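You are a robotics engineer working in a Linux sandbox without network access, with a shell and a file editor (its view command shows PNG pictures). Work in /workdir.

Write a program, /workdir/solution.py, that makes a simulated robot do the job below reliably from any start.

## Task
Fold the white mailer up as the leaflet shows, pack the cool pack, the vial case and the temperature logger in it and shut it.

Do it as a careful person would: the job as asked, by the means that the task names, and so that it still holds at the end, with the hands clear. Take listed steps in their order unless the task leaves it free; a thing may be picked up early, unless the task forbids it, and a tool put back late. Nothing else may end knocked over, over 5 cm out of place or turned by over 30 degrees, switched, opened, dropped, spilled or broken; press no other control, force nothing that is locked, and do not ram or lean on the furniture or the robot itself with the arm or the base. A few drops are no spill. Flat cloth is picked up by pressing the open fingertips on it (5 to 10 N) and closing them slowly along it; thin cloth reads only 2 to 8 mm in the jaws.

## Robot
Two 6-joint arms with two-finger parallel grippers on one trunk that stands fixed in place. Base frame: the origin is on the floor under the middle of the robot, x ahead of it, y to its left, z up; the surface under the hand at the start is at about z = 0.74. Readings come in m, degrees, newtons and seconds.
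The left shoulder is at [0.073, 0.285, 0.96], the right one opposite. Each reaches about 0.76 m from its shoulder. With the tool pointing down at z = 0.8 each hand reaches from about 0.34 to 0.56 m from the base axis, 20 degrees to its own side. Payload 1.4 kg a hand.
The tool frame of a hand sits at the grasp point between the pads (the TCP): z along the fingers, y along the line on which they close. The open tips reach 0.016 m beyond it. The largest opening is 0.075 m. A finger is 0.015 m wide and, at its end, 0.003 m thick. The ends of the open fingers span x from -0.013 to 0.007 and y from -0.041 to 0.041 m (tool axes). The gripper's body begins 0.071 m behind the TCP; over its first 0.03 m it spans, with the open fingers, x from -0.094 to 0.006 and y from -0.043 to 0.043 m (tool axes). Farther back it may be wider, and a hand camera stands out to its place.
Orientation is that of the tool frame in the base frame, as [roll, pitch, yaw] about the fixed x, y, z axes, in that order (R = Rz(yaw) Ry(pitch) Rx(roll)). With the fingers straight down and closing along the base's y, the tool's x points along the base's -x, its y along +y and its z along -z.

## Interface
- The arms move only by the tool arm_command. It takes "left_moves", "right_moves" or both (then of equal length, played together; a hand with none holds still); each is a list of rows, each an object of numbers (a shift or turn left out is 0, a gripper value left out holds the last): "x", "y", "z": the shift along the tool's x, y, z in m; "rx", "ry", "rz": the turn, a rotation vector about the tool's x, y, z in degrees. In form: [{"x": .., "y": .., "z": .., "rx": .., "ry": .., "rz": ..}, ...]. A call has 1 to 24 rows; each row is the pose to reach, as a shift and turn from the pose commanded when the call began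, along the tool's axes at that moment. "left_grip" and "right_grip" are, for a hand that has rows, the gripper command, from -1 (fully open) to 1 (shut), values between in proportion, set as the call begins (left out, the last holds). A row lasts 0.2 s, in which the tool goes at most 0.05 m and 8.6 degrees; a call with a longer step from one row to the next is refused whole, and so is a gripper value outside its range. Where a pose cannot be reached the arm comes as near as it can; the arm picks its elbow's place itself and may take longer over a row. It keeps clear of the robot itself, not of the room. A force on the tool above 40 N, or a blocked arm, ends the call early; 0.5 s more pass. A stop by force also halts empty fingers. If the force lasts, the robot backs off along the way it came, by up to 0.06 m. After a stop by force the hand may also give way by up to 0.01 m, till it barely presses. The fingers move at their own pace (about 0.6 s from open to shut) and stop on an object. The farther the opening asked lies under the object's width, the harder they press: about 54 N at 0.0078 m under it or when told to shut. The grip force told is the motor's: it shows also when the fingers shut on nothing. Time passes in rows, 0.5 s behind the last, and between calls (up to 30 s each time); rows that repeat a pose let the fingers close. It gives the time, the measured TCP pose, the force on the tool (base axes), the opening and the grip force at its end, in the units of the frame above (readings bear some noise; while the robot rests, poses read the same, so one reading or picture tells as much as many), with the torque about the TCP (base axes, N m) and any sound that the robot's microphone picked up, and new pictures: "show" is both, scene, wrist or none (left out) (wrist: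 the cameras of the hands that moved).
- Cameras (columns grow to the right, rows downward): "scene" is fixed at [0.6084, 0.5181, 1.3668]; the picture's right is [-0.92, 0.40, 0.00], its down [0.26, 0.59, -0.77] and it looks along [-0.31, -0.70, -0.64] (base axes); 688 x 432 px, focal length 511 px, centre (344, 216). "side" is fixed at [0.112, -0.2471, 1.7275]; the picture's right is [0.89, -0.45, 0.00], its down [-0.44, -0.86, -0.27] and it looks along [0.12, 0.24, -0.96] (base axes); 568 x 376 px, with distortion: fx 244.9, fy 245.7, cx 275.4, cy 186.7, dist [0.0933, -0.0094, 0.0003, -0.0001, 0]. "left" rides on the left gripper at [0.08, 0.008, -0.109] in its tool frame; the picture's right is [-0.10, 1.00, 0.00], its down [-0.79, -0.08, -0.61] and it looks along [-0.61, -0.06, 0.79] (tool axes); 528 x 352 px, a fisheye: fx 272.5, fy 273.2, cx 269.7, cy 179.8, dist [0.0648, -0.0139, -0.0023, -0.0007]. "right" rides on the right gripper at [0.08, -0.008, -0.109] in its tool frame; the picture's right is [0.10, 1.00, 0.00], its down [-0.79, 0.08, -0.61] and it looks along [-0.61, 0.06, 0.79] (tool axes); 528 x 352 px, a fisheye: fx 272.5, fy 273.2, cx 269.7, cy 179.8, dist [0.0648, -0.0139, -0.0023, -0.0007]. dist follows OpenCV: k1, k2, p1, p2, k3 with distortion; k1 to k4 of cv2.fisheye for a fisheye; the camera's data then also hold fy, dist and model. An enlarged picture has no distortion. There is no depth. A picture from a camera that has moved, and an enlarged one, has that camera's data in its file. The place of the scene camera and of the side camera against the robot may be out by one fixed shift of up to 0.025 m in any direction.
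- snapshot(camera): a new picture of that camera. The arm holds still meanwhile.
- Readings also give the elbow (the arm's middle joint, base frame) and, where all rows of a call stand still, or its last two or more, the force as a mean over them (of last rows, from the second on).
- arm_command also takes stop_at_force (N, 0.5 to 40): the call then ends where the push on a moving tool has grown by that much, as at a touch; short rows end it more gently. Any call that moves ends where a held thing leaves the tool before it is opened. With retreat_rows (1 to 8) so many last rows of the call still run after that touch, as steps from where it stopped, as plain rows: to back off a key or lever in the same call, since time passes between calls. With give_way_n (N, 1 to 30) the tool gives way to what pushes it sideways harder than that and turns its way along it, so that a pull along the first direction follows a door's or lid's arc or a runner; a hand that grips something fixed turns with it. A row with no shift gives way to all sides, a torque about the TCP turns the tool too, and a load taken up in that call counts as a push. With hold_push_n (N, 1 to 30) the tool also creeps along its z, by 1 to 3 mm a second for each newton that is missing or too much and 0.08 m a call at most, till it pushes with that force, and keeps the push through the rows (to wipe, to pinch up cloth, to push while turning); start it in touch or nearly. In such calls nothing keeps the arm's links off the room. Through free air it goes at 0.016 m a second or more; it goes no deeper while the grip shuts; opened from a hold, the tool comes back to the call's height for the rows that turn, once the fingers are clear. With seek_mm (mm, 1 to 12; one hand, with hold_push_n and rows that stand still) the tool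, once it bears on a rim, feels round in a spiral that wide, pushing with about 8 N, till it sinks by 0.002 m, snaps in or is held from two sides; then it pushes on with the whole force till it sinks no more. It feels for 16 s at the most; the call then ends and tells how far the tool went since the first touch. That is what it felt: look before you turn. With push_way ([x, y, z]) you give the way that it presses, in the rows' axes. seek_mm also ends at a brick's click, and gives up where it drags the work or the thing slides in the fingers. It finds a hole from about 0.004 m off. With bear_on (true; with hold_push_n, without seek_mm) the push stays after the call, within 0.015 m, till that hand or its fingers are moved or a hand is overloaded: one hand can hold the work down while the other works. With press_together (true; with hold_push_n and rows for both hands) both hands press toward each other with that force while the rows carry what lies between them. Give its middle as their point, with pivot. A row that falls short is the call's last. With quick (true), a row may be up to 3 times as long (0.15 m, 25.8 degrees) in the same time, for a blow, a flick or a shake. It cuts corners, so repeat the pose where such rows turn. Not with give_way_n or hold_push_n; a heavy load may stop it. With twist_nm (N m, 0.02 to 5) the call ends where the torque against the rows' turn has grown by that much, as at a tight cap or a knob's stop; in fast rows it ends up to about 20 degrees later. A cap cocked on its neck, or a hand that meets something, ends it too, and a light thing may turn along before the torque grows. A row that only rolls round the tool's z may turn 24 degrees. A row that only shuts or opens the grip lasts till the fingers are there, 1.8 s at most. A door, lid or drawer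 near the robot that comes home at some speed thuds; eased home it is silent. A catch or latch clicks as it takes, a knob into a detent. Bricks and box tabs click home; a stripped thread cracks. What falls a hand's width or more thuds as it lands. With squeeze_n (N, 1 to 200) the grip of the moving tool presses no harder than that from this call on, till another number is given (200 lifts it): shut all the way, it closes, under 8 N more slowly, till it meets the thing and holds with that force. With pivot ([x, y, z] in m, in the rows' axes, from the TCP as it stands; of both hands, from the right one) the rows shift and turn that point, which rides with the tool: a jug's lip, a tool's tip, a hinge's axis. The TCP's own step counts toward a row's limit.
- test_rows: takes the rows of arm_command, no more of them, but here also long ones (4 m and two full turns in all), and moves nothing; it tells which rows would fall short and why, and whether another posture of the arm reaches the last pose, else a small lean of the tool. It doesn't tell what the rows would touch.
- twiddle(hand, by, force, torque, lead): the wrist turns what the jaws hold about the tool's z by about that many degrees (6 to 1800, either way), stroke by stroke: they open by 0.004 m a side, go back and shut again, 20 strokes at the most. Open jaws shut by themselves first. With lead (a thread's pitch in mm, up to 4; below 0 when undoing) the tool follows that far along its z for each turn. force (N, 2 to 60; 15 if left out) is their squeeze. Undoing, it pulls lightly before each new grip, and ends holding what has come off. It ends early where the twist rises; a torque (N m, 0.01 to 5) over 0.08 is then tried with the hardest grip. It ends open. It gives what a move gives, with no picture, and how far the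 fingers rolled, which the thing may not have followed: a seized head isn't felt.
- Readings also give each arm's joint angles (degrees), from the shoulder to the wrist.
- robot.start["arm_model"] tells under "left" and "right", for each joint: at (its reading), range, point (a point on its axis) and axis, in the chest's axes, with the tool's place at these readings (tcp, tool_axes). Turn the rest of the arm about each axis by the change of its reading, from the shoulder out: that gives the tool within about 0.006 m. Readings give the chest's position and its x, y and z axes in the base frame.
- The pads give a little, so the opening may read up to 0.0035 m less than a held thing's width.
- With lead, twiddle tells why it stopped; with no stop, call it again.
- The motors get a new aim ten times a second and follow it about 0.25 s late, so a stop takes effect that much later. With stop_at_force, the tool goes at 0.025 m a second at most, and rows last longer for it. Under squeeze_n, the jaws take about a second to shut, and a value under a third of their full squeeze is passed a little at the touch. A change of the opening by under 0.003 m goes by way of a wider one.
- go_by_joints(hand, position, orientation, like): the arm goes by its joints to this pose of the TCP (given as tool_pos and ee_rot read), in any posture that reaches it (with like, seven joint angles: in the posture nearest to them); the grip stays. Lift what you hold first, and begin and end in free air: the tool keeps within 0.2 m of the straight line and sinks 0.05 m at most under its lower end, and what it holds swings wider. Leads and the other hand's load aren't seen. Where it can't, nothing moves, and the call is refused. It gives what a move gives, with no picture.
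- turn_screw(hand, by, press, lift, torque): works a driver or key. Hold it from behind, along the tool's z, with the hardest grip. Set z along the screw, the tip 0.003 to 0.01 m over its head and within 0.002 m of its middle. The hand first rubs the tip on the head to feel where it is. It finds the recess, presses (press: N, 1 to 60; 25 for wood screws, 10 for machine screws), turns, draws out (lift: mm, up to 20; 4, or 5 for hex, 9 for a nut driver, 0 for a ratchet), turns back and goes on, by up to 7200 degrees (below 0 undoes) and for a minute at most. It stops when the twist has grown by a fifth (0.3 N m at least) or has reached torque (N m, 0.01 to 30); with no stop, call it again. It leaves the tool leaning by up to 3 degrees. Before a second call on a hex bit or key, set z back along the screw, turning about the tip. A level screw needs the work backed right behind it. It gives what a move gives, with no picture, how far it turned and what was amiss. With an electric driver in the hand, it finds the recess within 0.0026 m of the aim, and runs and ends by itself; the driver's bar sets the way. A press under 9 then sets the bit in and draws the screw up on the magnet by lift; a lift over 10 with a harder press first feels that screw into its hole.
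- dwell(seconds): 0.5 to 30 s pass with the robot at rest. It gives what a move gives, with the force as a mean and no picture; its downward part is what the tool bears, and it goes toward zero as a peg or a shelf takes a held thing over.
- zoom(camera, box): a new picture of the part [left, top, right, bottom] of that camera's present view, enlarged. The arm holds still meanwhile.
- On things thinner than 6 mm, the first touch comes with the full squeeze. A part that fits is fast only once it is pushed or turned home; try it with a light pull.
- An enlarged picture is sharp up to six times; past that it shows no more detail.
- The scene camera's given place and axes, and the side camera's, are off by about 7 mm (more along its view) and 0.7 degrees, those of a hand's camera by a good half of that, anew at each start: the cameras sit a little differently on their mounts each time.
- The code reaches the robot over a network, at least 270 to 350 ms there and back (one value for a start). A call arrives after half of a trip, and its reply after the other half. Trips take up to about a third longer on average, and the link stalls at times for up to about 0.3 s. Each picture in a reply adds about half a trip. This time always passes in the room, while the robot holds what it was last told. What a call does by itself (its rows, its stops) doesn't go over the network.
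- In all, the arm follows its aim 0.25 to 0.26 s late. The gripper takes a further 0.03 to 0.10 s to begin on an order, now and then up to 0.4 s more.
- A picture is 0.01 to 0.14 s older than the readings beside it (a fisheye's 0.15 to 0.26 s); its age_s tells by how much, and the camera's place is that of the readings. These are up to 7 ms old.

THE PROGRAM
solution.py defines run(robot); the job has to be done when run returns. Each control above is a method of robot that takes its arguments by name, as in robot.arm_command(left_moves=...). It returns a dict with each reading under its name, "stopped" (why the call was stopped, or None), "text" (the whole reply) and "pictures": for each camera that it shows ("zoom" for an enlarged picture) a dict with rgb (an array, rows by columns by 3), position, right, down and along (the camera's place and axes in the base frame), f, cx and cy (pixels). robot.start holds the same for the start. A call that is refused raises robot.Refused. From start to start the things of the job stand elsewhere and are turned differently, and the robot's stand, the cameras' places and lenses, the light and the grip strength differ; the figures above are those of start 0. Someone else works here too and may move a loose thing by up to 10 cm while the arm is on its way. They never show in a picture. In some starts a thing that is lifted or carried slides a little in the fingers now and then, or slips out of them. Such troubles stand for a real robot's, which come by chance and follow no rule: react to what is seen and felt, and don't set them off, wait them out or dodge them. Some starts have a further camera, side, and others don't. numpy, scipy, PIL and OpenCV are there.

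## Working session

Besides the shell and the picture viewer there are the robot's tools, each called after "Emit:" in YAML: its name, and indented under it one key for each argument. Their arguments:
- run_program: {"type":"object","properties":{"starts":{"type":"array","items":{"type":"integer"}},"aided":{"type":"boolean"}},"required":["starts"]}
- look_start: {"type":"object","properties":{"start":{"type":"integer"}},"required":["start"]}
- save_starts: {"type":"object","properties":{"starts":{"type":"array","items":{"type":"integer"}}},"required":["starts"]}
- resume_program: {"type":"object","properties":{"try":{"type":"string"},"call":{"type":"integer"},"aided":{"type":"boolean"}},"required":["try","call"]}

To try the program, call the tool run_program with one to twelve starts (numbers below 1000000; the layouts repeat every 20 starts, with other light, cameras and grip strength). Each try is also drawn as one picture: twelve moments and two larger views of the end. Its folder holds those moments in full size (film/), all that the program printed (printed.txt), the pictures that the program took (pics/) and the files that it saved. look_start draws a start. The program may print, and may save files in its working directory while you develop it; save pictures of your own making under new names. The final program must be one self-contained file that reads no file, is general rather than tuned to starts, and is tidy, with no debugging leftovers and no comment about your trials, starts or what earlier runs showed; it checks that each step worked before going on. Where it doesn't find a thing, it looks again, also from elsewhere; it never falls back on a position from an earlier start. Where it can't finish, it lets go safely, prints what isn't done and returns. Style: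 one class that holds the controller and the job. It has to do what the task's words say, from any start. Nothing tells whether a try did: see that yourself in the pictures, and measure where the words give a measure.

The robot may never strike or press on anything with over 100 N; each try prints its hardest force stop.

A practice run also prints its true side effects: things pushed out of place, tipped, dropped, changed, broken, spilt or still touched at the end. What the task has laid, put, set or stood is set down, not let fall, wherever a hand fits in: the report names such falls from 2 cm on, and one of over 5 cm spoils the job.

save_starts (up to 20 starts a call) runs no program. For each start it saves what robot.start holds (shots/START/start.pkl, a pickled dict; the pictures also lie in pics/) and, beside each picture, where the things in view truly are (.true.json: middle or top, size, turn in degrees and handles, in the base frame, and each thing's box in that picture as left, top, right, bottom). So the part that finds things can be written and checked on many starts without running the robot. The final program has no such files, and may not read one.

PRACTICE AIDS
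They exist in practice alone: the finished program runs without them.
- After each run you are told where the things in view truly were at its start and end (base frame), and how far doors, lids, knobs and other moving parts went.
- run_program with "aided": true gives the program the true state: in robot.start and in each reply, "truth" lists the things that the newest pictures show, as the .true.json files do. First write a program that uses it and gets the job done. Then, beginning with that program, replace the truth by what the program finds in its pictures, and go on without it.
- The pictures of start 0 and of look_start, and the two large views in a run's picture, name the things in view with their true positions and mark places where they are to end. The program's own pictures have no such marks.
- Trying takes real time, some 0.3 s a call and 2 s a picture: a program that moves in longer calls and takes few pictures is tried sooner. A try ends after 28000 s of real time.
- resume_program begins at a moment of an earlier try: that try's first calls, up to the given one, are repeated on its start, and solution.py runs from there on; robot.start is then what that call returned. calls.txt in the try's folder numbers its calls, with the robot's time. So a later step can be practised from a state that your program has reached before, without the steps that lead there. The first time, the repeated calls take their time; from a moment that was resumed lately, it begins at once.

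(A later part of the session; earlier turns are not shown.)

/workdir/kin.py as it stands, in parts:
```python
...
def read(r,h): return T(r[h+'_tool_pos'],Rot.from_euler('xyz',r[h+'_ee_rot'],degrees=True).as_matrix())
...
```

View /workdir/runs/065_start50/film.png

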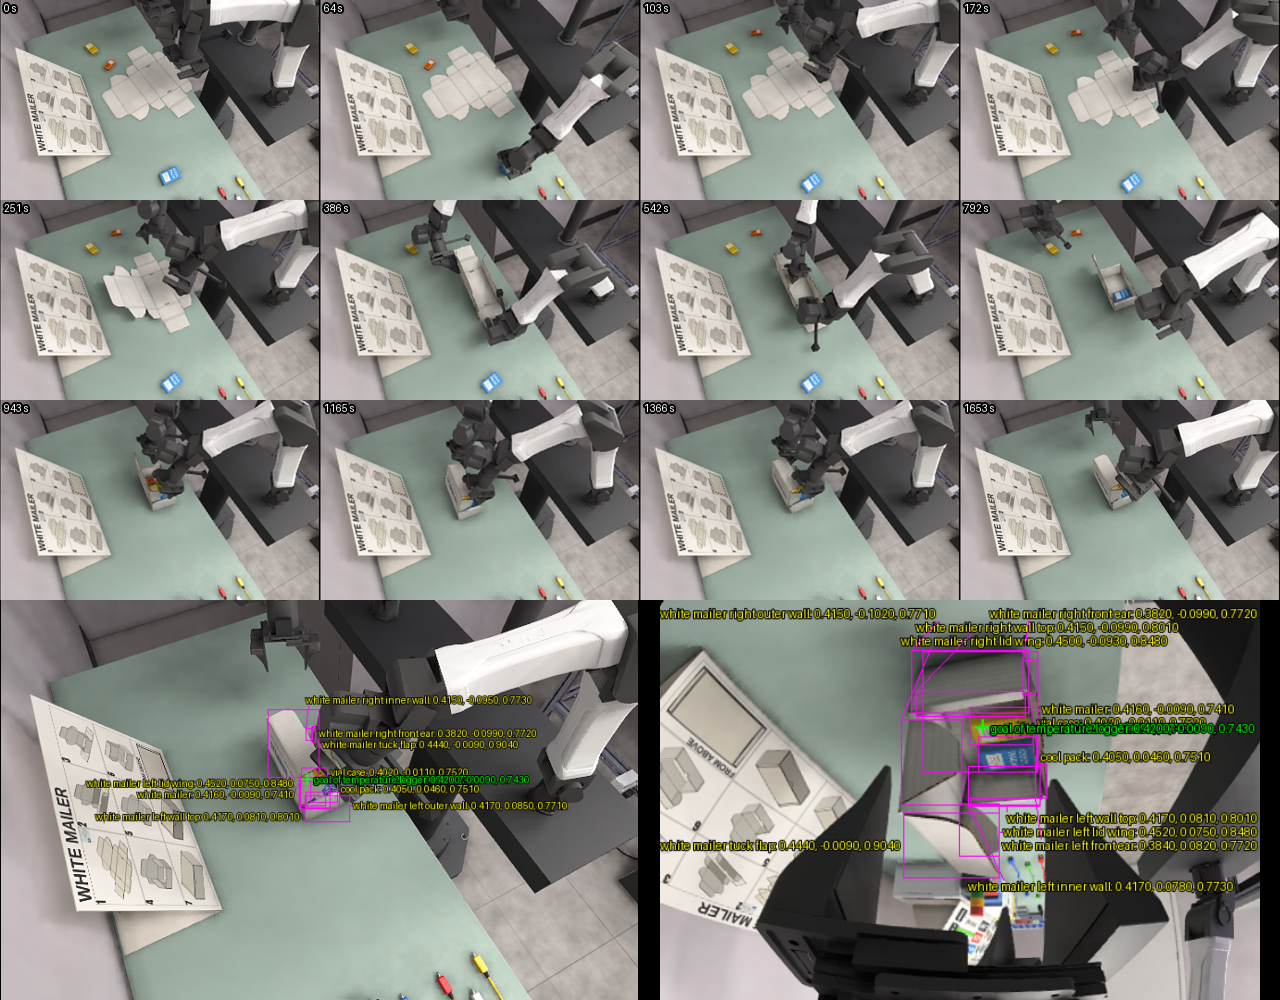

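```bash
cd /workdir; awk '/^== 438 turn_flaps/{p=1} p' runs/065_start50/log.txt | cut -c1-250 | sed -n 1,62p; grep "  look" runs/065_start50/log.txt | tail -25 | cut -c1-150 | head -12
```

```text
== 438 turn_flaps t=1046.9 real=1464
== 438 end t=1046.9 real=1464
439 hold_top:1445 l [-20.5 130.5 110.7] e[-0.5  0.5  0.7] w24 |  
440 bear:1395 l [-17.8  90.6  84.5] e[2.2 0.6 4.5] w24 |  
441 bear:1396 l [-19.5  90.8  75.8] e[0.5 0.8 3.8] w24 |  
442 bear:1396 l [-18.1  90.4  73.3] e[2.3 1.  4.4] w24 |  
443 bear:1396 l [-19.7  89.4  72.2] e[2.3 0.3 4.3] w24 |  
444 bear:1397 l [-21.   89.9  64.2] e[-1.  -0.1  2.2] w24 |  
445 bear:1398 l [-20.8  89.   65. ] e[-0.8 -1.   3. ] F[ -0.   -1.5 -20. ] w25 g6 |  
446 shut_lid:1761 (l e[-0.8 -1.   3. ] f[-0.5  0.1 20.7]) r [ 57.5  12.3 209.5] e[-0.4  2.3  0.6] w50 |  
447 shut_lid:1768 r [ 38.1  -5.  192.3] e[5.  3.  4.5] F[-0.2  0.  -0.1] w50 | tuck=54 Li=99 lid=3 
448 shut_lid:1768 r [ -2.2  -6.8 171.6] e[-7.9  1.2 -5.7] F[-1.7  0.  -1.6] w50 | tuck=66 lid=10 B=91 
449 shut_lid:1768 r [-10.7  -6.5 161.9] e[3.8 1.5 0.4] F[-0.1  0.  -1.4] w50 | tuck=76 lid=13 
450 shut_lid:1768 r [-22.5  -6.7 146.7] e[6.5 1.3 2.7] F[ 0.1 -0.  -2.2] w50 | tuck=84 Lt=83 Li=96 lid=22 
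451 shut_lid:1768 r [-33.4  -6.5 130. ] e[3.6 1.5 1.3] F[-0.1  0.  -3.2] w50 | tuck=96 Lt=91 Li=88 lid=24 
452 shut_lid:1768 r [-24.5  -7.  124.3] e[15.9  1.   9.2] F[ 0.3 -0.  -3.9] w41 | tuck=109 Lt=95 Li=84 lid=25 
453 shut_lid:1768 r [-20.2  -7.9 115.8] e[19.2  0.1 12.7] F[-0.1 -0.  -6.3] w42 | tuck=120 
454 shut_lid:1768 r [-16.6  -9.8 107.4] e[21.  -1.8 12.4] F[-0.1  0.  -6.8] w44 g5 | tuck=127 
455 shut_lid:1768 r [-10.8  -9.1 101.8] e[26.7 -1.1 11.4] F[-0.1 -0.  -6.9] w39 g6 | tuck=135 lid=24 
456 shut_lid:1768 (l e[-2.7 -7.7 12.2] f[ 1.3 -1.1  0.1]) r [ -4.4  -9.2 105.7] e[35.  -1.2 21.6] F[ 0.2 -0.  -6.7] w44 g3 | tuck=128 lid=16  stopped in row 2 (right hand): the held thing left the tool; the commanded pose is now the measured one
457 shut_lid:1768 l [-19.5  89.8  63.2] e[ 0.5 -0.2  1.2] F[ -0.   -1.5 -20. ] w25 g8 (r e[31.3 -2.1 19. ] f[ 0.4 -0.4 -0.8]) | tuck=130 dp[-3.5  0.3 -0.6]
458 shut_lid:1768 (l e[ 0.3 -0.4  1.5] f[-1.2 -0.9 20.2]) r [-12.5  -9.4  97.7] e[26.9 -1.4 13.6] F[ 0.2 -0.  -6.7] w50 g30 | tuck=92 lid=18 dp[-3.8  0.3 -0.7]
459 shut_lid:1768 r [-13.6  -9.4  94.3] e[27.2 -1.4 16.6] F[ 0.4  0.  -6.5] w51 g50 | lid=21 dp[-3.8  0.3 -0.7]
460 shut_lid:1768 r [-16.   -9.5  89.2] e[25.9 -1.5 19.7] F[ 0.7  0.  -6.2] w51 g49 | lid=26 dp[-3.8  0.3 -0.7]
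461 shut_lid:1774 r [ 23.5  -7.7 112.7] e[30.8  0.3 28.9] F[-1.5 -0.  -4.3] w51 g32 | lid=23 dp[-4.5 -0.  -1.2]
462 shut_lid:1774 r [ 27.8  -8.8 107.7] e[36.4 -0.8 28.9] F[-1.1 -0.  -4.4] w55 g8 | lid=22 tuck=77 dp[-4.5 -0.  -1.2]
463 shut_lid:1774 r [ 28.9 -10.6 100.5] e[38.6 -2.6 26.9] F[-0.8 -0.  -4.9] w65 g5 | lid=24 tuck=74 dp[-4.9  0.2 -1.6]
464 shut_lid:1774 r [ 33.2 -12.5  90.7] e[43.9 -4.5 26.9] F[-0. -0. -7.] w72 g3 | lid=25 dp[-4.9  0.2 -1.6]
465 shut_lid:1774 (l e[-0.8 -5.9 10.3] f[-0.2 -0.5  0.1]) r [ 50.3 -15.8  95.9] e[60.9 -7.8 32.1] F[ -0.   0. -12.] w72 | lid=22 Lw=82 tuck=81 dp[-4.9  0.2 -1.6] stopped in row 3 (right hand): the arm was blocked (hand on something outside); the comm
  clear_hands stopped in row 3 (right hand): the arm was blocked (hand on something outside); the commanded pose is now the measured one
466 try_to:1303 l [-18.5 100.5  51.7] e[ 1.3  3.5 -4.7] w44 | Lw=86 dp[-4.9  0.2 -1.6]
467 try_to:1303 r [ -0.1 -13.9  78.5] e[-3.6  0.2 -0.7] w75 |  dp[-4.9  0.2 -1.6]
468 try_to:1303 l [-20.3 128.4 116.3] e[ -0.7   1.9 -10.9] w44 |  dp[-4.9  0.2 -1.6]
469 try_to:1303 r [-13.9   6.7 147.6] e[-9.9  2.6 -9. ] w75 | tuck=75 lid=12 dp[-15.3  -3.2  -3.6]
470 look:1065 l [-39.5 117.4 140.6] e[ 0.6  2.1 -8.7] w75 r [-56.5 112.6 146.7] e[-9.   0.2 -2.6] w75 |  dp[-21.5 -11.7 -10. ]
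473 look:1065 l [-68.6  93.6 170.1] e[ 0.8 -1.  -1.3] w75 r [-72.7  89.1 170.3] e[ 2.6 -0.8 -1.2] w75 |  dp[-21.5 -11.7 -10. ]
474 look:1065 l [-21.6 153.8 188.3] e[-1.4 -1.1  0.7] w75 r [-30.1 153.5 188.4] e[0.2 0.2 0.7] w75 |  dp[-21.6 -11.5  -9.7]
  look [379.8 -10.3  -7.9] err [ 0.4  0.  -0. ] sh 0.50 75s F=88 B=90 lid=14 tuck=74 Lfe=90 Lbe=90 Lw=86 Lo=90 Lt=86/95 Li=94/84? Rfe=90 Rbe=90 Rw=86 Ro=88 Rt=86/81 Ri=94/98 amiss ['B', 'lid', 'Lfe', 'Lbe', 'Lo', 'Li', 'Rfe', 'Rbe', 'Rt']
== 474 look t=1111.9 real=1625
475 slide:1358 l [-14.7 103.9 105.5] e[-4.7 18.7 -0.5] w40 r [ -8.2  97.2 110.4] e[ 1.8 12.   4.4] w40 | tuck=92 dp[22.1 -0.2 -1.8]
476 slide:1359 l [-8.3 88.  60.9] e[1.7 2.8 4.3] w40 r [-3.5 86.8 64.7] e[6.5 1.6 8.1] w40 |  dp[48.   5.6 -1.9]
477 slide:1360 l [-5.6 87.4 59.3] e[ 4.4  2.2 18.3] F[ 0.   0.  -2.8] w40 r [-0.4 87.6 64.2] e[ 9.6  2.4 23.2] F[ 0.  -0.  -2.8] w39 | F=91 dp[48.5  5.6 -2.2]
478 slide:1362 l [-15.8  87.2  40.9] e[-5.8  2.  -0.1] F[ 0.   0.  -2.8] r [ 5.  71.4 65.7] e[ 15.  -13.8  24.7] F[ 0.  -0.  -2.8] w5 g31 | Lt=94 Li=85 dp[52.2  5.1 -3.1]
479 slide:1368 l [-21.4 108.1  30.2] e[-13.5  12.7 -10.8] F[ 0.2  1.4 -2.8] r [32.1 62.  65.2] e[ 16.7 -11.5  24.2] F[ 1.3 -0.5 -2.8] w5 g32 |  dp[72.6 17.   2.8]
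480 slide:1371 l [-22.3 112.3  30.5] e[-0.2 -0.6  0. ] w40 r [31.5 67.3 63.9] e[-1.2  0.6 -1.2] w40 | Ri=98 dp[76.4 21.8  2.9]
481 slide:1372 l [-23.5 112.9  81.5] e[-1.4  0.  -4. ] w40 r [ 32.1  67.7 117. ] e[-0.6  1.  -3. ] w40 | tuck=75 dp[76.1 21.8  3.2]
482 look:1065 l [-45.8 113.4 145.6] e[-2.  -0.5 -3.6] w75 r [-45.1 114.5 145.5] e[-1.2  0.6 -3.8] w75 |  dp[61.2 11.5 -5. ]
  look [457.   12.3  -4.6] err [0.8 0.8 0.4] sh 0.53 11s F=91 B=90 lid=16/12? tuck=75 Lfe=90 Lbe=90 Lw=86 Lo=90 Lt=86/94 Li=94/86? Rfe=90 Rbe=90 Rw=86 Ro=89 Rt=86/82 Ri=94/98 amiss ['lid', 'Lfe', 'Lbe', 'Lw', 'Lo', 'Rfe', 'Rbe', 'Ri']
== 482 look t=1159.8 real=1675
483 slide:1358 l [-15.6  83.6 106.5] e[-5.6 -1.6  0.5] w40 r [-10.6  87.2 107.8] e[-0.6  2.   1.8] w40 | tuck=82 dp[25.8  3.4 -0.1]
484 slide:1359 l [-10.1  82.   62.4] e[-0.1 -3.2  5.8] w40 r [-7.9 84.5 63.3] e[ 2.1 -0.7  6.7] w40 |  dp[40.9  5.5  0.5]
485 slide:1360 l [-4.9 82.9 61.2] e[ 5.1 -2.3 20.2] F[ 0.   0.  -2.8] w40 r [-3.5 84.  61.7] e[ 6.5 -1.2 20.7] F[ 0.  -0.  -2.8] w39 |  dp[45.7  5.4  0.2]
486 slide:1362 l [-2.1 95.5 62. ] e[ 7.9 10.3 21. ] F[ 0.   0.  -2.8] r [ 1.8 81.4 63.8] e[11.8 -3.8 22.8] F[ 0.  -0.  -2.8] |  dp[51.8  1.5 -0.1] stopped in row 1 (right hand): the held thing left the tool; the commanded pose is now the measured one
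487 slide:1362 l [-4.6 92.5 58.5] e[ 5.4  7.3 17.5] F[ 0.   0.  -2.8] r [-0.6 80.1 60.4] e[ 9.4 -5.1 19.4] F[ 0.  -0.  -2.8] |  dp[51.9  1.4 -0.1]
488 slide:1368 l [-101.1   70.2   25.2] e[-23.5   3.3 -15.8] F[-1.3 -0.4 -2.8] r [-86.4 118.7  23.9] e[-22.5  15.8 -17.1] F[-1.3  0.5 -2.8] |  dp[51.9  1.4 -0.1]
489 slide:1371 l [-102.7   74.3   25.6] e[-1.3 -0.7  0.3] w40 r [-87.3 124.2  23.3] e[-1.3  0.7 -0.8] w40 |  dp[51.9  1.4 -0.1]
490 slide:1372 l [-103.2   75.8   76.1] e[-1.9  0.8 -4.1] w40 r [-88.7 124.6  75.1] e[-2.7  1.  -4. ] w40 |  dp[51.9  1.4 -0.1]
491 look:1065 l [-46.4 113.1 145.9] e[-2.5 -0.8 -3.4] w75 r [-46.  114.7 145.4] e[-2.1  0.8 -3.8] w75 | tuck=75 dp[113.9  13.7  -4.7]
  look [510.9  14.7  -4.8] err [ 2.   1.  -0.1] sh 0.56 18s F=90 B=91 lid=15/12? tuck=75 Lfe=90 Lbe=90 Lw=86 Lo=90 Lt=86/93 Li=94/86 Rfe=90 Rbe=90 Rw=86 Ro=90 Rt=86/82 Ri=94/97 amiss ['lid', 'Lfe', 'Lbe', 'Rfe', 'Rbe', 'Ro', 'Ri']
== 493 look t=1184.0 real=1720
494 slide:1358 l [-10.9  83.2 107.8] e[-0.9 -2.   1.8] w40 r [-10.3  85.2 107.4] e[-0.3  0.   1.4] w40 | tuck=82 dp[27.9  0.8 -1.2]
495 slide:1359 l [-7.3 81.9 65. ] e[ 2.7 -3.3  8.4] w40 r [-8.6 82.1 64.2] e[ 1.4 -3.1  7.6] w40 |  dp[36.9  0.6 -1.2]
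  look [379.8 -10.3  -7.9] err [ 0.4  0.  -0. ] sh 0.50 75s F=88 B=90 lid=14 tuck=74 Lfe=90 Lbe=90 Lw=86 Lo=90 Lt=86/95 Li=94/84? Rfe=90 Rbe=90 Rw=86 
  look [457.   12.3  -4.6] err [0.8 0.8 0.4] sh 0.53 11s F=91 B=90 lid=16/12? tuck=75 Lfe=90 Lbe=90 Lw=86 Lo=90 Lt=86/94 Li=94/86? Rfe=90 Rbe=90 Rw=86
  look [510.9  14.7  -4.8] err [ 2.   1.  -0.1] sh 0.56 18s F=90 B=91 lid=15/12? tuck=75 Lfe=90 Lbe=90 Lw=86 Lo=90 Lt=86/93 Li=94/86 Rfe=90 Rbe=90 Rw=
  look [558.   12.9  -8.4] err [ 2.2 -0.2 -0.7] sh 0.47 43s F=82 B=84/91? lid=17/12? tuck=78 Lfe=90 Lbe=90 Lw=130/86 Lo=90 Lt=86/92 Li=94/88 Rfe=90 Rb
  look [433.4   4.    0.4] err [0.5 0.8 0.2] sh 0.55 37s F=84 B=86/91? lid=16/12? tuck=75 Lfe=90 Lbe=90 Lw=85 Lo=89 Lt=86/89 Li=94/91 Rfe=90 Rbe=90 Rw
  look [433.7  -2.1  -0.8] err [ 0.2  0.7 -0.1] sh 0.52 5s F=83 B=86/91? lid=16/12? tuck=75 Lfe=90 Lbe=90 Lw=85 Lo=89 Lt=86 Li=94 Rfe=90 Rbe=90 Rw=85 
  look [431.   -0.7  -0.2] err [0.1 1.1 0.2] sh 0.54 2s F=83 B=85/91? lid=16/12? tuck=74 Lfe=90 Lbe=90 Lw=85 Lo=89 Lt=86 Li=94 Rfe=90 Rbe=90 Rw=85 Ro=
  look [427.   -0.2   0.1] err [0.5 1.  0.2] sh 0.56 3s F=83 B=84/91? lid=16/12? tuck=74 Lfe=90 Lbe=90 Lw=85 Lo=89 Lt=86 Li=94 Rfe=90 Rbe=90 Rw=85 Ro=
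  look [426.8  -0.5   0.1] err [0.3 0.7 0.2] sh 0.50 29s F=83 B=85/91? lid=15 tuck=75 Lfe=90 Lbe=90 Lw=85 Lo=89 Lt=86 Li=94 Rfe=90 Rbe=90 Rw=85 Ro=89 
  look [422.2   6.4   0.4] err [0.3 0.9 0.2] sh 0.57 3s F=83 B=83/91? lid=14 tuck=74 Lfe=90 Lbe=90 Lw=85 Lo=89 Lt=86 Li=94 Rfe=90 Rbe=90 Rw=85 Ro=89 R
  look [422.8  -3.3  -0.7] err [-0.1  0.8  0.3] sh 0.58 2s F=83 B=83/91? lid=14 tuck=75 Lfe=90 Lbe=90 Lw=85 Lo=89 Lt=86/83 Li=94 Rfe=90 Rbe=90 Rw=85 R
  look [419.   -7.2  -0.8] err [0.1 0.6 0.3] sh 0.58 2s F=83 B=83/91? lid=14 tuck=74 Lfe=90 Lbe=90 Lw=85 Lo=89 Lt=86/82 Li=94/97 Rfe=90 Rbe=90 Rw=85 R
```

```bash
cd /workdir; cat > /tmp/wing.py <<'EOF'
import glob,re,sys
for f in sorted(glob.glob(sys.argv[1]+'/log.txt')):
    L=open(f).read().split('\n')
    i=next((i for i,l in enumerate(L) if re.match(r'\d+ hold_top',l)),None)
    if i is None: continue
    look=[l for l in L[:i] if l.startswith('  look')][-1]
    tr={}; mx={}
    for l in L[:i]:
        if '|' in l:
            for k,v in re.findall(r'(\w+)=(-?\d+)',l.split('|')[1]): tr[k]=int(v); mx[k]=max(mx.get(k,0),int(v))
    s=[l for l in L[i:i+30] if re.match(r'\d+ shut_lid',l)]
    lid=[]; c=dict(tr)
    for l in s[1:13]:
        for k,v in re.findall(r'(\w+)=(-?\d+)',l.split('|')[1]): c[k]=int(v)
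        lid.append(str(c.get('lid',0)))
    lag=[max(abs(float(x)) for x in re.findall(r' r \[[^\]]*\] e\[([^\]]*)\]',l)[0].split()) for l in s[1:] if re.findall(r' r \[[^\]]*\] e\[([^\]]*)\]',l)]
    print(f.split('/')[1][:3],f.split('/')[1][9:].ljust(3),'max',mx.get('Lw'),mx.get('Rw'),'|',*re.findall(r'(?:[LR]w|F|B|lid|tuck)=\S+',look.split('amiss')[0]),'|',' '.join(lid),'| Lt',c['Lt'],'Rt',c['Rt'],'lag',round(max(lag)))
EOF
python3 /tmp/wing.py 'runs/06[1345]_*'; awk '/^== 378 pack_all/{p=1} p' runs/065_start50/log.txt | cut -c1-200 | sed -n 8,62p | grep -v "hold_side\|let_go"
```

```text
061 10  max 172 172 | F=90 B=85/82? lid=-6/-1? tuck=51 Lw=86 Rw=103 | 2 9 11 20 32 37 42 48 50 57 62 67 | Lt 84 Rt 80 lag 10
061 11  max 172 172 | F=87 B=86/82? lid=-6/-0? tuck=50 Lw=85 Rw=100/96 | 2 9 11 20 33 38 42 49 50 57 61 65 | Lt 81 Rt 80 lag 9
061 12  max 171 172 | F=89 B=85/83? lid=-3/1? tuck=48 Lw=86 Rw=96/93 | 3 8 13 22 33 39 42 45 48 55 59 64 | Lt 91 Rt 86 lag 6
061 13  max 172 172 | F=90 B=83 tuck=47 Lw=86 Rw=92 | 4 8 16 26 35 43 46 46 49 56 60 65 | Lt 84 Rt 82 lag 7
061 17  max 172 164 | F=90 B=83 tuck=48 Lw=86 Rw=88 | 3 8 14 21 33 38 42 45 47 53 61 66 | Lt 95 Rt 81 lag 7
061 18  max 172 161 | F=88 B=82 tuck=46 Lw=87 Rw=85 | 3 8 13 22 32 38 42 52 52 61 64 68 | Lt 82 Rt 81 lag 8
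061 5   max 171 164 | F=91 B=83 tuck=49 Lw=87 Rw=88 | 2 9 13 22 32 38 43 49 52 59 63 66 | Lt 81 Rt 80 lag 8
061 6   max 172 172 | F=89 B=83 tuck=48 Lw=86 Rw=94 | 3 8 16 25 34 43 45 46 50 57 62 66 | Lt 94 Rt 82 lag 6
061 7   max 171 165 | F=90 B=84 lid=-4 tuck=48 Lw=86 Rw=93 | 0 8 13 21 33 38 40 46 48 57 62 67 | Lt 82 Rt 83 lag 7
061 8   max 171 161 | F=87 B=83 tuck=49 Lw=87 Rw=91 | 3 7 12 20 31 36 41 51 53 60 63 68 | Lt 77 Rt 80 lag 8
063 1   max 172 172 | F=89 B=83 tuck=48 Lw=86 Rw=90 | 4 8 13 22 31 37 42 54 54 61 64 67 | Lt 82 Rt 81 lag 6
063 15  max 172 162 | F=89 B=82 tuck=47 Lw=87 Rw=85 | 4 10 17 27 37 43 46 45 45 49 56 61 | Lt 83 Rt 80 lag 8
063 19  max 172 167 | F=88 B=85 lid=-3/0? tuck=50 Lw=86 Rw=96/93 | 3 10 12 22 33 39 43 45 48 53 60 68 | Lt 80 Rt 81 lag 10
063 2   max 164 172 | F=89 B=83 lid=-3 tuck=49 Lw=87 Rw=96 | 0 10 14 26 34 41 45 47 49 57 62 66 | Lt 80 Rt 79 lag 6
063 25  max 172 172 | F=90 B=83 tuck=49 Lw=86 Rw=97 | 2 10 15 25 35 40 43 45 49 56 60 65 | Lt 95 Rt 81 lag 7
063 38  max 172 172 | F=88 B=84 tuck=49 Lw=86 Rw=90 | 4 12 18 30 37 44 48 51 52 59 61 65 | Lt 78 Rt 80 lag 7
063 4   max 172 164 | F=89 B=82 tuck=48 Lw=86 Rw=87 | 3 8 15 24 33 41 42 48 51 53 57 61 | Lt 86 Rt 80 lag 8
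063 7   max 172 163 | F=88 B=82 tuck=49 Lw=86 Rw=93 | 2 10 13 19 32 37 41 52 54 60 64 68 | Lt 92 Rt 83 lag 7
063 8   max 172 161 | F=89 B=83 tuck=48 Lw=86 Rw=85 | 3 9 14 22 34 40 43 43 47 55 59 64 | Lt 79 Rt 80 lag 8
064 13  max 172 163 | F=82 B=82 tuck=50 Lw=87 Rw=87 | 3 8 14 22 32 38 42 52 53 60 64 68 | Lt 79 Rt 78 lag 6
064 14  max 172 172 | F=90 B=84 tuck=49 Lw=86 Rw=97/92 | 3 9 12 22 32 39 42 48 51 58 62 67 | Lt 80 Rt 80 lag 10
064 15  max 172 172 | F=88 B=83 tuck=47 Lw=86 Rw=91 | 4 9 15 25 34 42 44 44 48 56 60 64 | Lt 81 Rt 81 lag 6
064 16  max 172 172 | F=85 B=85/82? lid=-7/-2? tuck=51 Lw=85 Rw=96/93 | 2 9 9 19 31 38 43 50 52 59 63 68 | Lt 84 Rt 80 lag 12
064 23  max 172 172 | F=87 B=85/82? lid=-6/-1? tuck=52 Lw=86 Rw=97 | 1 8 8 17 30 38 41 51 53 60 63 68 | Lt 89 Rt 80 lag 13
064 33  max 172 172 | F=88 B=83 tuck=49 Lw=87 Rw=95 | 3 9 14 21 34 38 41 50 52 61 64 68 | Lt 89 Rt 81 lag 6
064 34  max 172 172 | F=89 B=83 tuck=49 Lw=86 Rw=91 | 3 8 15 25 32 41 42 44 46 49 55 61 | Lt 95 Rt 80 lag 11
064 36  max 172 172 | F=84 B=84 lid=-5/-2? tuck=50 Lw=86 Rw=94 | 2 9 11 19 29 38 46 57 57 62 66 66 | Lt 89 Rt 79 lag 11
064 38  max 172 172 | F=90 B=84 lid=-4/0? tuck=78/50? Lw=87 Rw=92 | 8 11 48 68 70 72 77 77 77 77 75 75 | Lt 80 Rt 80 lag 42
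065 1   max 172 170 | F=90 B=84 tuck=48 Lw=86 Rw=86 | 3 7 13 22 31 37 42 55 55 62 65 62 | Lt 81 Rt 81 lag 12
065 21  max 172 172 | F=90 B=85 lid=-4/-0? tuck=49 Lw=86 Rw=96 | 2 9 12 21 32 37 41 52 54 61 64 67 | Lt 80 Rt 81 lag 10
065 42  max 172 172 | F=87 B=83 lid=-4 tuck=50 Lw=87 Rw=84 | 0 9 14 24 33 40 44 48 51 58 62 66 | Lt 82 Rt 82 lag 7
065 44  max 172 172 | F=89 B=84 tuck=49 Lw=86 Rw=91 | 4 9 14 25 34 41 44 46 46 52 56 62 | Lt 80 Rt 80 lag 6
065 46  max 172 172 | F=89 B=84 tuck=48 Lw=85 Rw=99/95 | 4 10 15 27 33 44 45 45 47 54 58 64 | Lt 81 Rt 80 lag 6
065 49  max 172 163 | F=90 B=83 tuck=48 Lw=87 Rw=87 | 2 9 14 26 35 41 44 44 47 54 58 64 | Lt 94 Rt 80 lag 6
065 50  max 161 162 | F=88 B=85/82? lid=-5/-0? tuck=51 Lw=77 Rw=85 | 3 10 13 22 24 25 25 25 24 16 16 18 | Lt 95 Rt 82 lag 61
065 51  max 172 172 | F=86 B=85 lid=-3/-0? tuck=50 Lw=86 Rw=96 | 2 9 12 20 32 37 42 51 54 60 64 68 | Lt 89 Rt 81 lag 7
065 52  max 172 172 | F=88 B=83 tuck=48 Lw=87 Rw=95 | 3 8 14 22 33 38 43 49 52 56 60 66 | Lt 95 Rt 80 lag 5
065 57  max 172 162 | F=88 B=84 tuck=49 Lw=86 Rw=85 | 2 8 14 22 33 38 43 48 50 58 61 66 | Lt 91 Rt 83 lag 6
065 8   max 172 171 | F=87 B=83 tuck=48 Lw=85 Rw=90 | 2 8 14 23 33 38 41 46 45 48 54 58 | Lt 83 Rt 81 lag 11
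384 fold_wing:1724 l [ 85.2 122.2 106.8] e[ 0.3  0.9 -1.6] w50 (r e[0.6 0.1 0.7] f[ 1.2 -0.4 13.1]) |  
385 push_round:1510 l [ 33.  119.3 105.1] e[-4.8 -0.6 -3.3] F[-2.6 -1.   0. ] w50 | Lw=23 
386 push_round:1510 l [ 21.8 111.7 105.9] e[ 1.1  2.2 -2.5] F[-1.4 -1.7  0. ] w50 | Lw=42 
387 push_round:1510 l [ 13.1  98.7 106.5] e[-0.2  0.4 -2. ] F[-0.9 -2.4  0. ] w50 | Lw=67 
388 push_round:1510 l [ 12.2  82.3 108. ] e[-0.5 -1.1 -0.4] F[ 0.  -2.6  0. ] w50 | Lw=94 
389 push_round:1510 l [ 19.   68.1 109.8] e[0.5 0.4 1.3] F[ 0.9 -2.1  0. ] w50 | Lw=119 lid=-4 
390 fold_wing:1726 l [ 57.5  62.3 112.5] e[10.7 18.   4. ] w12 g4 (r e[0.2 4.  0. ] f[-1.3 -0.8 15.2]) | Rt=82 Lw=161 Ri=99 dp[ 4.6 -3.6 -3.1]
391 fold_wing:1727 l [ 49.   44.8 111.6] e[2.1 0.5 3.2] w61 | Lw=131 lid=-3 dp[ 5.1 -3.6 -3.1]
392 fold_wing:1728 l [-84.6 245.6 150.5] e[1.5 0.7 0.5] w61 | B=89 dp[ 4.2 -3.7 -2.4]
395 retire:1465 r [-54.  255.1 150.1] e[-0.4  1.1  0.1] w40 | Lw=86 dp[ 3.6 -2.7 -2. ]
396 look:1065 l [-50.7 113.7 147.8] e[ 0.5  3.  -1.4] w75 r [-36.7 117.2 148.1] e[-0.3  0.8 -1.1] w75 |  dp[ 3.6 -2.7 -2. ]
  look [412.    5.   -5.5] err [-0.6  0.9  0.2] sh 0.56 28s F=89 B=89 lid=-3 Lfe=90 Lbe=90 Lw=86 Lo=90 Lt=86/79 Li=94/100 Rfe=90 Rbe=90 Rw=13 Ro=90 Rt=86/81 Ri=94/98 amiss ['B', 'Lbe', 'Lo', 'Lt', 'Li
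== 396 look t=924.1 real=1280
397 slide:1358 l [-11.6  86.7 106.9] e[-1.6  1.5  0.9] w40 r [-11.3  88.2 105.2] e[-1.3  3.  -0.8] w40 |  
398 slide:1359 l [-8.5 84.6 59.6] e[ 1.5 -0.6  3. ] w40 r [-10.   85.7  58.1] e[-0.   0.5  1.5] w40 |  
399 slide:1360 l [-17.   89.4  35.9] e[-7.   4.2 -5.1] F[ 0.   0.  -2.8] w40 r [-17.1  92.2  33.9] e[-7.1  7.  -7.1] F[ 0.  -0.  -2.8] w40 |  
400 slide:1362 l [-17.7  85.   34.9] e[-7.7 -0.2 -6.1] F[ 0.   0.  -2.8] w9 g34 r [-17.3  87.9  33.7] e[-7.3  2.7 -7.3] F[ 0.  -0.  -2.8] w9 g34 | Lw=78 dp[ 0.2 -1.5 -0.2]
401 slide:1368 l [-38.6  75.3  36. ] e[-4.1 -2.  -5. ] F[-1.3 -0.5 -2.8] w9 g34 r [-24.8  96.4  33.5] e[-6.6  4.  -7.5] F[-1.   1.  -2.8] w9 g34 |  dp[-15.4  -7.6   4.8]
402 slide:1371 l [-40.1  80.   35.2] e[-1.1 -0.1 -0.7] w40 r [-24.6 101.9  33.3] e[-0.2  0.7 -0.3] w40 |  dp[-15.4  -7.6   4.8]
403 slide:1372 l [-40.3  81.   87.9] e[-1.3  0.9 -3. ] w40 r [-24.7 102.9  84.6] e[-0.3  1.7 -4. ] w40 |  dp[-15.4  -7.6   4.8]
404 look:1065 l [-45.  114.1 147.1] e[-1.1  0.2 -2.2] w75 r [-45.5 114.1 146.7] e[-1.6  0.2 -2.5] w75 |  dp[ 1.5 -2.6 -0.7]
  look [396.8  -1.5  -0.6] err [0.3 1.1 0.1] sh 0.62 3s F=89 B=89 lid=-2 Lfe=90 Lbe=90 Lw=78 Lo=90 Lt=86/79 Li=94/100 Rfe=90 Rbe=90 Rw=12 Ro=90 Rt=86/81 Ri=94/98 amiss ['Lbe', 'Lo', 'Rbe']
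== 404 look t=956.8 real=1320
405 holding:1459 r [-69.1 248.7 150.1] e[-1.7 -2.   0.1] |  
410 fold_wing:1724 (l e[1.1 0.7 0.7] f[-0.8  0.4 13.9]) r [ 85.1 122.5 107.6] e[-0.3  1.2 -0.8] w50 |  
411 push_round:1510 r [ 30.8 117.7 105.3] e[-7.5 -2.2 -3.1] F[-2.6 -1.   0. ] w50 | Rw=29 
412 push_round:1510 r [ 20.2 109.1 105.8] e[ 0.9  1.9 -2.6] F[-1.1 -1.5  0. ] w50 | Rw=48 
413 push_round:1510 r [ 13.3  95.8 106.6] e[ 0.3  0.6 -1.8] F[-0.6 -2.1  0. ] w50 | Rw=73 
414 push_round:1510 r [ 13.4  81.1 108. ] e[-0.3  0.6 -0.4] F[ 0.2 -2.3  0. ] w50 | Rw=96 
415 push_round:1510 r [ 19.9  67.5 109.9] e[0.2 0.9 1.5] F[ 1.1 -2.3  0. ] w50 | Rw=120 lid=-4 
416 fold_wing:1726 (l e[1.8 3.9 1. ] f[-1.7  1.4 14.3]) r [ 58.5  61.2 111.9] e[11.1 16.9  3.5] w11 g4 | Rw=162 dp[5.5 2.8 3.8]
417 fold_wing:1727 r [ 48.3  47.6 112.1] e[0.9 3.3 3.7] w61 | Rw=129 lid=-2 dp[5.5 3.3 3.8]
418 fold_wing:1728 r [-68.1 251.5 150.4] e[-0.7  0.8  0.4] w61 |  dp[5.  3.1 3.1]
421 retire:1465 l [-72.5 248.3 150.9] e[ 0.1 -1.   0.9] w40 | Rw=87 dp[3.7 1.6 1.7]
422 look:1065 l [-45.3 115.  148.6] e[-0.2  1.6 -0.6] w75 r [-43.1 116.5 148.7] e[-0.5  2.1 -0.5] w75 |  dp[3.7 1.6 1.7]
  look [400.5   0.9   1.3] err [-0.1  0.8  0.2] sh 0.52 10s F=88 B=90 lid=-3 Lfe=90 Lbe=90 Lw=78 Lo=90 Lt=86/79 Li=94/100 Rfe=90 Rbe=90 Rw=85 Ro=89 Rt=86/81 Ri=94/98 amiss ['base', 'B', 'lid', 'Lbe', 
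== 422 look t=1000.0 real=1403
423 holding:1459 r [-74.8 247.1 150. ] e[ 0.8 -1.2  0. ] |  
428 fold_tuck:1741 (l e[ 2.7 -0.4  2. ] f[ 0.5 -0.1 12.6]) r [ 66.5  81.5 226.6] e[-0.3  3.1  0.6] w60 |  dp[ 0.1 -1.6 -0. ]
429 fold_tuck:1742 r [ 63.9  37.4 188.8] e[0.  1.4 5.1] w60 |  dp[ 0.1 -1.6 -0. ]
430 fold_tuck:1743 r [ 62.9  37.4 182.5] e[-0.9  1.4 -1.2] w2 g51 | lid=-4 dp[ 0.1 -1.6 -0. ]
431 fold_tuck:1744 r [ 74.3  37.  158.5] e[-1.7  1.   2.8] w2 g51 | tuck=97 lid=-13 B=82 
432 fold_tuck:1745 r [ 54.4  37.1 174.4] e[ 2.1  1.1 -0.5] w2 g50 | tuck=55 lid=2 
```

```bash
cd /workdir; awk '/^== 51 prepare/{p=1} p' runs/065_start52/log.txt | cut -c1-210 | sed -n '9,30p;108,132p'; for f in runs/065*/log.txt; do echo $(echo $f|cut -d/ -f2) $(grep -B12 -m1 "raise_lid" $f | grep -E "  look|bear:1398" | cut -c1-95 | sed -E 's/ err.*//'); done
```

```text
58 bear:1398 r [168.8  92.6   2. ] e[-1.2 -0.4 -2.2] F[  0.  -0. -22.] w75 |  
59 pry:1483 r [168.6  95.5   2. ] e[-1.4  2.3 -2.2] F[  0.  -0. -22.] w62 g10 |  
60 pry:1485 r [167.6  64.6   1.6] e[-2.4 -1.1 -1.7] F[  0.  -0. -22.] w58 g7 | Rw=30 
61 pry:1488 r [168.5  80.6   8.3] e[-1.5  9.8  2.9] F[ 0. -0. -3.] w75 | Rw=9 
62 pry:1490 r [170.5  61.7  45.7] e[ 0.5  0.2 -1.7] w75 |  
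63 look:1065 l [-38.2 116.8 150.8] e[-0.5  0.7  1.6] w75 r [-46.7 111.6 146.7] e[ 3.2  0.2 -2.6] w75 |  
  look [360.4 -57.1   3.2] err [-0.6  0.3  0.1] sh 0.94 7s Rw=9
== 63 look t=178.6 real=279
64 bear:1395 l [-13.8  71.3  62. ] e[-0.3 -0.7  2. ] w40 |  
65 bear:1396 l [-14.3  72.   15.9] e[-0.8  0.   0.9] w40 |  
66 bear:1396 l [-13.8  72.6  15.9] e[-0.9  0.6  1.6] w40 |  
67 bear:1396 l [-13.4  71.7  15.5] e[-0.8  0.2  2. ] w40 |  
68 bear:1397 l [-9.6 67.2 15.3] e[ 3.9 -4.8 10.3] w40 |  dp[ 4.5 -4.7 -0.1]
69 bear:1398 l [-1.7 57.6 23.8] e[ 11.8 -14.4  18.8] F[  0.   0. -20.] w40 |  dp[ 5.3 -5.4  0.2] stopped in row 7 (left hand): the arm was blocked (hand on something outside); the commanded pose is now the meas
  clear_hands stopped in row 7 (left hand): the arm was blocked (hand on something outside); the commanded pose is now the measured one
70 try_to:1303 l [-3.6 65.2 18.6] e[ 4.8 -0.4  3. ] w60 |  dp[ 4.1 -6.1  0.2]
71 try_to:1303 l [-22.   98.5  75. ] e[ -6.3   6.3 -12.8] w60 |  dp[ 3.7 -5.9  0.6]
72 look:1065 l [-42.5 120.6 142.7] e[-5.   4.4 -6.5] w75 r [-48.5 110.6 148.6] e[ 1.7 -0.6 -0.7] w75 |  dp[ 3.8 -6.   0.5]
  look [364.1 -62.3   3.6] err [-0.1  0.8 -0.1] sh 0.95 6s Rw=8
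== 74 look t=202.1 real=316
75 bear:1395 l [-13.   71.2  62.3] e[ 0.5 -0.8  2.3] w40 |  
76 bear:1396 l [-13.   71.   17.7] e[ 0.5 -1.   2.7] w40 |  
145 raise_lid:1553 r [134.3 157.3  87. ] e[ 0.8 -2.7  2.2] w75 | B=47 lid=1 dp[-1.1 -7.4 -3.1]
146 raise_lid:1554 r [ 60.4 227.4 138.1] e[ 0.4 -2.6 -1.9] w75 |  dp[-1.1 -7.4 -3.1]
147 raise_lid:1555 l [-14.6  69.1  63.4] e[-1.1 -2.9 -1.6] w40 |  dp[-0.5 -8.1 -3.4]
148 look:1065 l [-40.  115.5 146.1] e[-2.  -0.4 -3.2] w75 r [-50.7 111.1 149.2] e[-1.  -0.4 -0.1] w75 |  dp[-0.4 -8.  -3.2]
  look [365.1 -70.4  -0.1] err [-0.3  0.7  0.1] sh 0.87 8s B=46 Rw=19
== 148 look t=377.0 real=594
== 148 lift_lid t=377.0 real=594
== 148 end t=377.0 real=594
149 slide:1358 l [-0.2 80.8 57.9] e[-0.1 -1.2  1.9] r [ 1.5 80.3 58. ] e[ 1.4 -1.7  2. ] |  
150 slide:1359 l [ 0.5 81.  20.1] e[ 0.6 -1.   2.1] r [ 1.1 80.4 19.5] e[ 1.  -1.6  1.5] |  
151 slide:1360 l [-0.9 81.8  6.8] e[-0.8 -0.2  0.8] F[ 0.  0. -7.] r [-0.8 81.6  6. ] e[-0.9 -0.4 -0. ] F[ 0. -0. -7.] |  
152 slide:1368 l [ 38.4 103.1   6.4] e[1.9 0.6 0.4] F[ 3.1  1.7 -7. ] r [39.2 60.4  5.6] e[ 2.1 -1.1 -0.4] F[ 3.1 -1.7 -7. ] | B=40 dp[35.5 21.  -1.9]
153 slide:1372 l [ 38.7 102.   58.9] e[ 0.3 -1.1 -2.5] r [39.  62.  58.9] e[-0.2  1.7 -1.7] |  dp[35.8 21.3 -2. ]
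154 look:1065 l [-44.8 114.9 145. ] e[-0.9  1.1 -4.2] w75 r [-45.  114.6 146.7] e[-1.1  0.7 -2.6] w75 |  dp[-1.   0.9 -2.1]
  look [399.7 -49.7  -2.1] err [-1.3 -0.6  0. ] sh 0.90 1s B=41 Rw=19 amiss ['tuck']
== 154 look t=393.5 real=615
155 pry:1480 l [-77.5 244.7 151.4] e[ 1.6 -2.6  1.4] w75 |  
156 bear:1395 r [-71.   29.9  44.6] e[ 0.  -0.1  0.8] w75 |  
157 bear:1396 r [-70.2  28.3  15. ] e[ 0.8 -1.7  3.3] w75 |  
158 bear:1396 r [-71.   30.2  11.8] e[ 0.7 -1.2  2.7] w75 |  
159 bear:1397 r [-70.4  29.5   4.5] e[ 0.6 -0.5  2.8] w75 |  
160 bear:1398 r [-72.1  29.2   3.1] e[-1.2 -0.8  1.4] F[  0.  -0. -22.] w74 |  
161 pry:1483 r [-72.8  30.2   2.8] e[-1.6  0.2  1. ] F[  0.  -0. -22.] w66 g15 |  
162 pry:1485 r [-42.5  33.3   2.2] e[-4.1  3.3  1.4] F[  0.  -0. -22.] w62 g9 | F=26 
163 pry:1488 r [-51.5  30.4   6.5] e[-7.5  0.4  3.5] F[ 0. -0. -3.] w74 | F=8 
065_start1 look [354.4 -62. 0. ] 72 bear:1398 l [-15.5 64. 11.3] e[-1.8 -8. 6.3] F[ 0. 0. -20.] w39 | dp[ 2.4 -3.6 -0.
065_start21 look [347. -47.2 -0.4] 72 bear:1398 l [-15.7 63.4 12.2] e[-1.6 -8.6 7.2] F[ 0. 0. -20.] w40 | dp[ 3. -3.7 -0.2
065_start38 look [357.5 -52.8 2.8] 67 bear:1398 l [-15.7 64.5 12.3] e[-2.1 -7.5 7.3] F[ 0. 0. -20.] w40 | dp[ 2.4 -2.9 -0.2
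065_start42 look [302.2 -40.8 3.4] 79 bear:1398 l [-22.6 64.4 11. ] e[-6.4 -7.6 6. ] F[ 0. 0. -20.] w40 | dp[ 2. -2.8 0.2
065_start44 look [310.1 0.5 1.6] 72 bear:1398 l [-13.5 72.2 7.9] e[2.3 0.2 2.9] F[ 0. 0. -20.] w39 | dp[ 1.9 -1.8 -0.1]
065_start46 look [355.8 1.5 -2.5] 65 bear:1398 l [-10.8 69.5 10.6] e[ 2.9 -2.5 5.6] F[ 0. 0. -20.] w39 | dp[ 3.1 -3.1 0.
065_start49 look [354.9 0.1 -3.5] 73 bear:1398 l [-10. 69.4 10.7] e[ 3.7 -2.6 5.7] F[ 0. 0. -20.] w39 | dp[ 3.8 -4. -0.2
065_start50 look [362.1 -3. 2.2] 70 bear:1398 l [-9.3 69.1 11.3] e[ 4.2 -2.9 6.3] F[ 0. 0. -20.] w39 | dp[ 4. -3.5 -0.2]
065_start51 look [360.7 -42.3 2.2] 88 bear:1398 l [-13.2 65.3 10.9] e[ 0.3 -6.7 5.9] F[ 0. 0. -20.] w39 | dp[ 3.9 -3.7 -0.1
065_start52 look [365.8 -63.1 2.9] 139 bear:1398 l [-10.7 67.8 11.2] e[ 2.8 -4.2 6.2] F[ 0. 0. -20.] w39 | dp[ 4.7 -4.1 -0.
065_start57 look [356.9 -45. -1.6] 90 bear:1398 l [-11.4 65.6 12.3] e[ 2.2 -6.4 7.3] F[ 0. 0. -20.] w39 | dp[ 3.1 -3. 0.3
065_start8 look [361. -53.2 0.4] 49 bear:1398 l [-12.4 65.8 12. ] e[ 1.1 -6.2 7. ] F[ 0. 0. -20.] w39 | dp[ 3.3 -4.3 -0.2
```

```bash
cd /workdir; for f in runs/065*/log.txt; do echo $(echo $f|cut -d/ -f2) "front:" $(grep -B3 -m1 -E "^[0-9]+ fold_front:1561" $f | grep -E "bear:139[78]" | sed -E 's/.* e(\[[^]]*\]).*/\1/') "base:" $(grep -B3 -m1 -E "^[0-9]+ fold_ears" $f | grep -E "bear:139[78]" | sed -E 's/.* e(\[[^]]*\]).*/\1/') ; done; grep -n "fold_front" runs/065_start1/log.txt | head -4 | cut -c1-120; sed -n 1,60p body.py | cut -c1-200; grep -n "HAND_BALLS" -A6 src/a_base.py | head -20; for r in 061_start10 061_start8 063_start1 063_start8 063_start38; do grep -B3 -m1 "raise_lid" runs/$r/log.txt | cut -c1-120|head -3; done; grep -n "hold_flat(\"left\", -" main_06*.py | cut -c1-150
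```

```text
065_start1 front: base: [-0.6 -0.2 3.9] [ 0.1 -4. 3.5]
065_start21 front: base: [ 0.1 -0.8 4.3] [ 0.2 -4.9 3.2]
065_start38 front: base: [ 0.7 -0.4 5.2] [-0.2 -4.7 3.2]
065_start42 front: base: [ 1.3 -1.4 4.7] [ 0.2 -6.8 3.1]
065_start44 front: base: [-0.1 -0.7 3.4] [ 2.4 -0.5 3.5]
065_start46 front: base: [-0.6 0.2 3. ] [ 2.3 -0.7 3.1]
065_start49 front: base: [ 0. -0. 4.1] [2.5 0.2 4.2]
065_start50 front: base: [0.6 1.1 3.5] [3.4 0.1 3.8]
065_start51 front: base: [-0.6 -1.2 4.2] [ 1.1 -3.4 4. ]
065_start52 front: base: [ 0.5 -1. 4.1] [ 2.4 -1.9 5.3]
065_start57 front: base: [ 0.8 -0.2 4.4] [ 1.7 -2.3 3.5]
065_start8 front: base: [ 0.5 -1.1 4.7] [ 0.7 -3.1 4.5]
164:124 fold_front:1560 r [-121.2   26.9   44.9] e[-0.1 -1.1  2. ] |  
171:131 fold_front:1562 (l e[-4.5 -2.7  0.2] f[-0.2 -2.  25. ]) r [-122.5   28.5    4.1] e[-1.4  0.5  1.2] |  
172:132 fold_front:1563 r [-109.4   28.2    4. ] e[0.1 0.2 1.1] F[ 1.5 -0.   0.1] | F=7 
183:143 fold_front:1566 r [-63.3 253.7 148.5] e[-2.4  1.3 -1.5] |  
import numpy as np
from kin import *
def seg(a,b,r,n): return np.c_[np.linspace(a,b,n),np.full(n,r)]
def finger_pts(w,fine=True):
    P=[]
    for d in ([0,4,9,15,21,28,36,44,52,60,68,76,83] if fine else [0,15,28,44,58,70,83]):
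        th=np.interp(d,[0,28,68],[3,7,24]); x0=np.interp(d,[0,50,60,70],[-8,-53,-70,-95]); x1=np.interp(d,[0,30],[5,7])
        for x in np.linspace(x0,x1,max(2,int((x1-x0)/(9 if fine else 16))+2)):
            for s in (-1,1):
                P.append([x,s*(w/2+th),16-d]); P.append([x,s*w/2,16-d])
    return np.array(P)/1000
def hand_spheres(h,w):
    F=finger_pts(w,False); S=[np.c_[F,np.zeros(len(F))]]
    for x in (-0.082,-0.044,-0.006): S.append(seg([x,-0.034,-0.080],[x,0.034,-0.080],0.013,5))
    S.append(seg([-0.044,0,-0.11],[-0.044,0,-0.17],0.032,4))
    S.append(seg([-0.08,0,-0.11],[-0.08,0,-0.115],0.02,1))
    y=0.008 if h=='left' else -0.008
    S.append(seg([-0.02,0,-0.135],[0.085,y,-0.122],0.008,8)); S.append([[0.089,y,-0.121,0.022]])
    return np.vstack(S)
def arm_spheres(K,q,h,w):
    M,P,A,Ms=K.chain(q); S=hand_spheres(h,w); S[:,:3]=S[:,:3]@M[:3,:3].T+M[:3,3]
    c=M[:3,:3]@[-0.0433,0,-0.1668]+M[:3,3]
    up=np.cross(A[2],P[3]-P[2]); up/=np.linalg.norm(up); up*=np.sign(up[2])
    L=[seg(P[1],P[2],0.042,8),seg(P[2]+up*0.055,P[3],0.036,9),seg(P[3]-A[3]*0.02,P[3]+A[3]*0.02,0.038,2),seg(P[3],c,0.033,3),seg(c,c+(P[4]-c)/np.linalg.norm(P[4]-c)*0.06,0.033,3)]
    return np.vstack([S]+L)
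def gap(A,B):
    return (np.linalg.norm(A[:,None,:3]-B[None,:,:3],axis=2)-A[:,None,3]-B[None,:,3]).min()
def platform_gap(S):
    S=S[np.r_[0:len(S)-25,len(S)-12:len(S)]]
    return (np.linalg.norm(np.maximum(0,np.maximum([-0.14,-0.43,0.80]-S[:,:3],S[:,:3]-[0.15,0.43,0.855])),axis=1)-S[:,3]).min()
202:HAND_BALLS = np.array([(x, side * y, z, 0) for x in (-95, 6) for side in (-1, 1) for y, z in ((60, -54), (43, -84))]
203-                      + [(89, 0, -121, 24), (-44, 0, -115, 32), (-44, 0, -170, 32)], float)
204-PLATFORM = np.array([(-140, -430, 800), (150, 430, 855)])  # the corners of the plate that carries the arms
205-
206-
207-# ---------------------------------------------------------------- the mailer's shape
208-
58 bear:1316 l [-9.3 60.3 14.2] e[0.4 0.5 1.5] w40 |  
59 bear:1317 l [-7.6 57.6 13. ] e[ 1.9 -2.4  8.4] w40 |  dp[ 1.7 -2.1  0.1]
60 bear:1318 l [-7.9 59.8  8.4] e[ 1.6 -0.2  3.8] F[  0.   0. -20.] w39 |  dp[ 1.7 -2.1  0.1]
45 bear:1316 l [-9.8 59.8 14.3] e[ 0.3 -1.   2.2] w40 |  
46 bear:1317 l [-8.3 57.5 13.2] e[ 1.2 -2.5  8.5] w40 |  dp[ 2.  -1.5  0.3]
47 bear:1318 l [-9.1 56.3 11.5] e[ 0.4 -3.7  6.9] F[  0.   0. -20.] w39 |  dp[ 2.  -1.5  0.3]
71 bear:1335 l [-9.4 60.3 14. ] e[ 2.7 -0.6  3.9] w40 |  
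72 bear:1336 l [-8.1 58.7 13.3] e[ 1.4 -1.3  8.7] w40 |  dp[ 1.  -2.1  0.1]
73 bear:1337 l [-12.1  55.   10.9] e[-2.6 -5.   6.2] F[  0.   0. -20.] w40 |  dp[ 1.  -2.1  0.1]
46 bear:1335 l [-10.   59.9  13.7] e[-1.2 -0.4  1.6] w40 |  
47 bear:1336 l [-7.3 56.  13.7] e[ 2.2 -4.   9.1] w40 |  dp[ 3.3 -2.5 -0.1]
48 bear:1337 l [-8.9 55.  12.4] e[ 0.6 -5.   7.8] F[  0.   0. -20.] w39 |  dp[ 3.3 -2.5 -0.1]
81 bear:1335 l [-9.6 60.5 14.5] e[-0.1  0.8  2.6] w40 |  
82 bear:1336 l [-6.4 57.9 14.1] e[ 3.1 -2.1  9.5] w40 |  dp[ 2.2 -2.8 -0.1]
83 bear:1337 l [-10.2  54.1  12.3] e[-0.7 -5.9  7.6] F[  0.   0. -20.] w39 |  dp[ 2.2 -2.8 -0.1]
1536:        self.hold_flat("left", -18 + lean / 4, 70, 40, 44, front=lean)
1564:        self.hold_flat("left", -10, 148, OPEN, 28, 18, x=-V)
```

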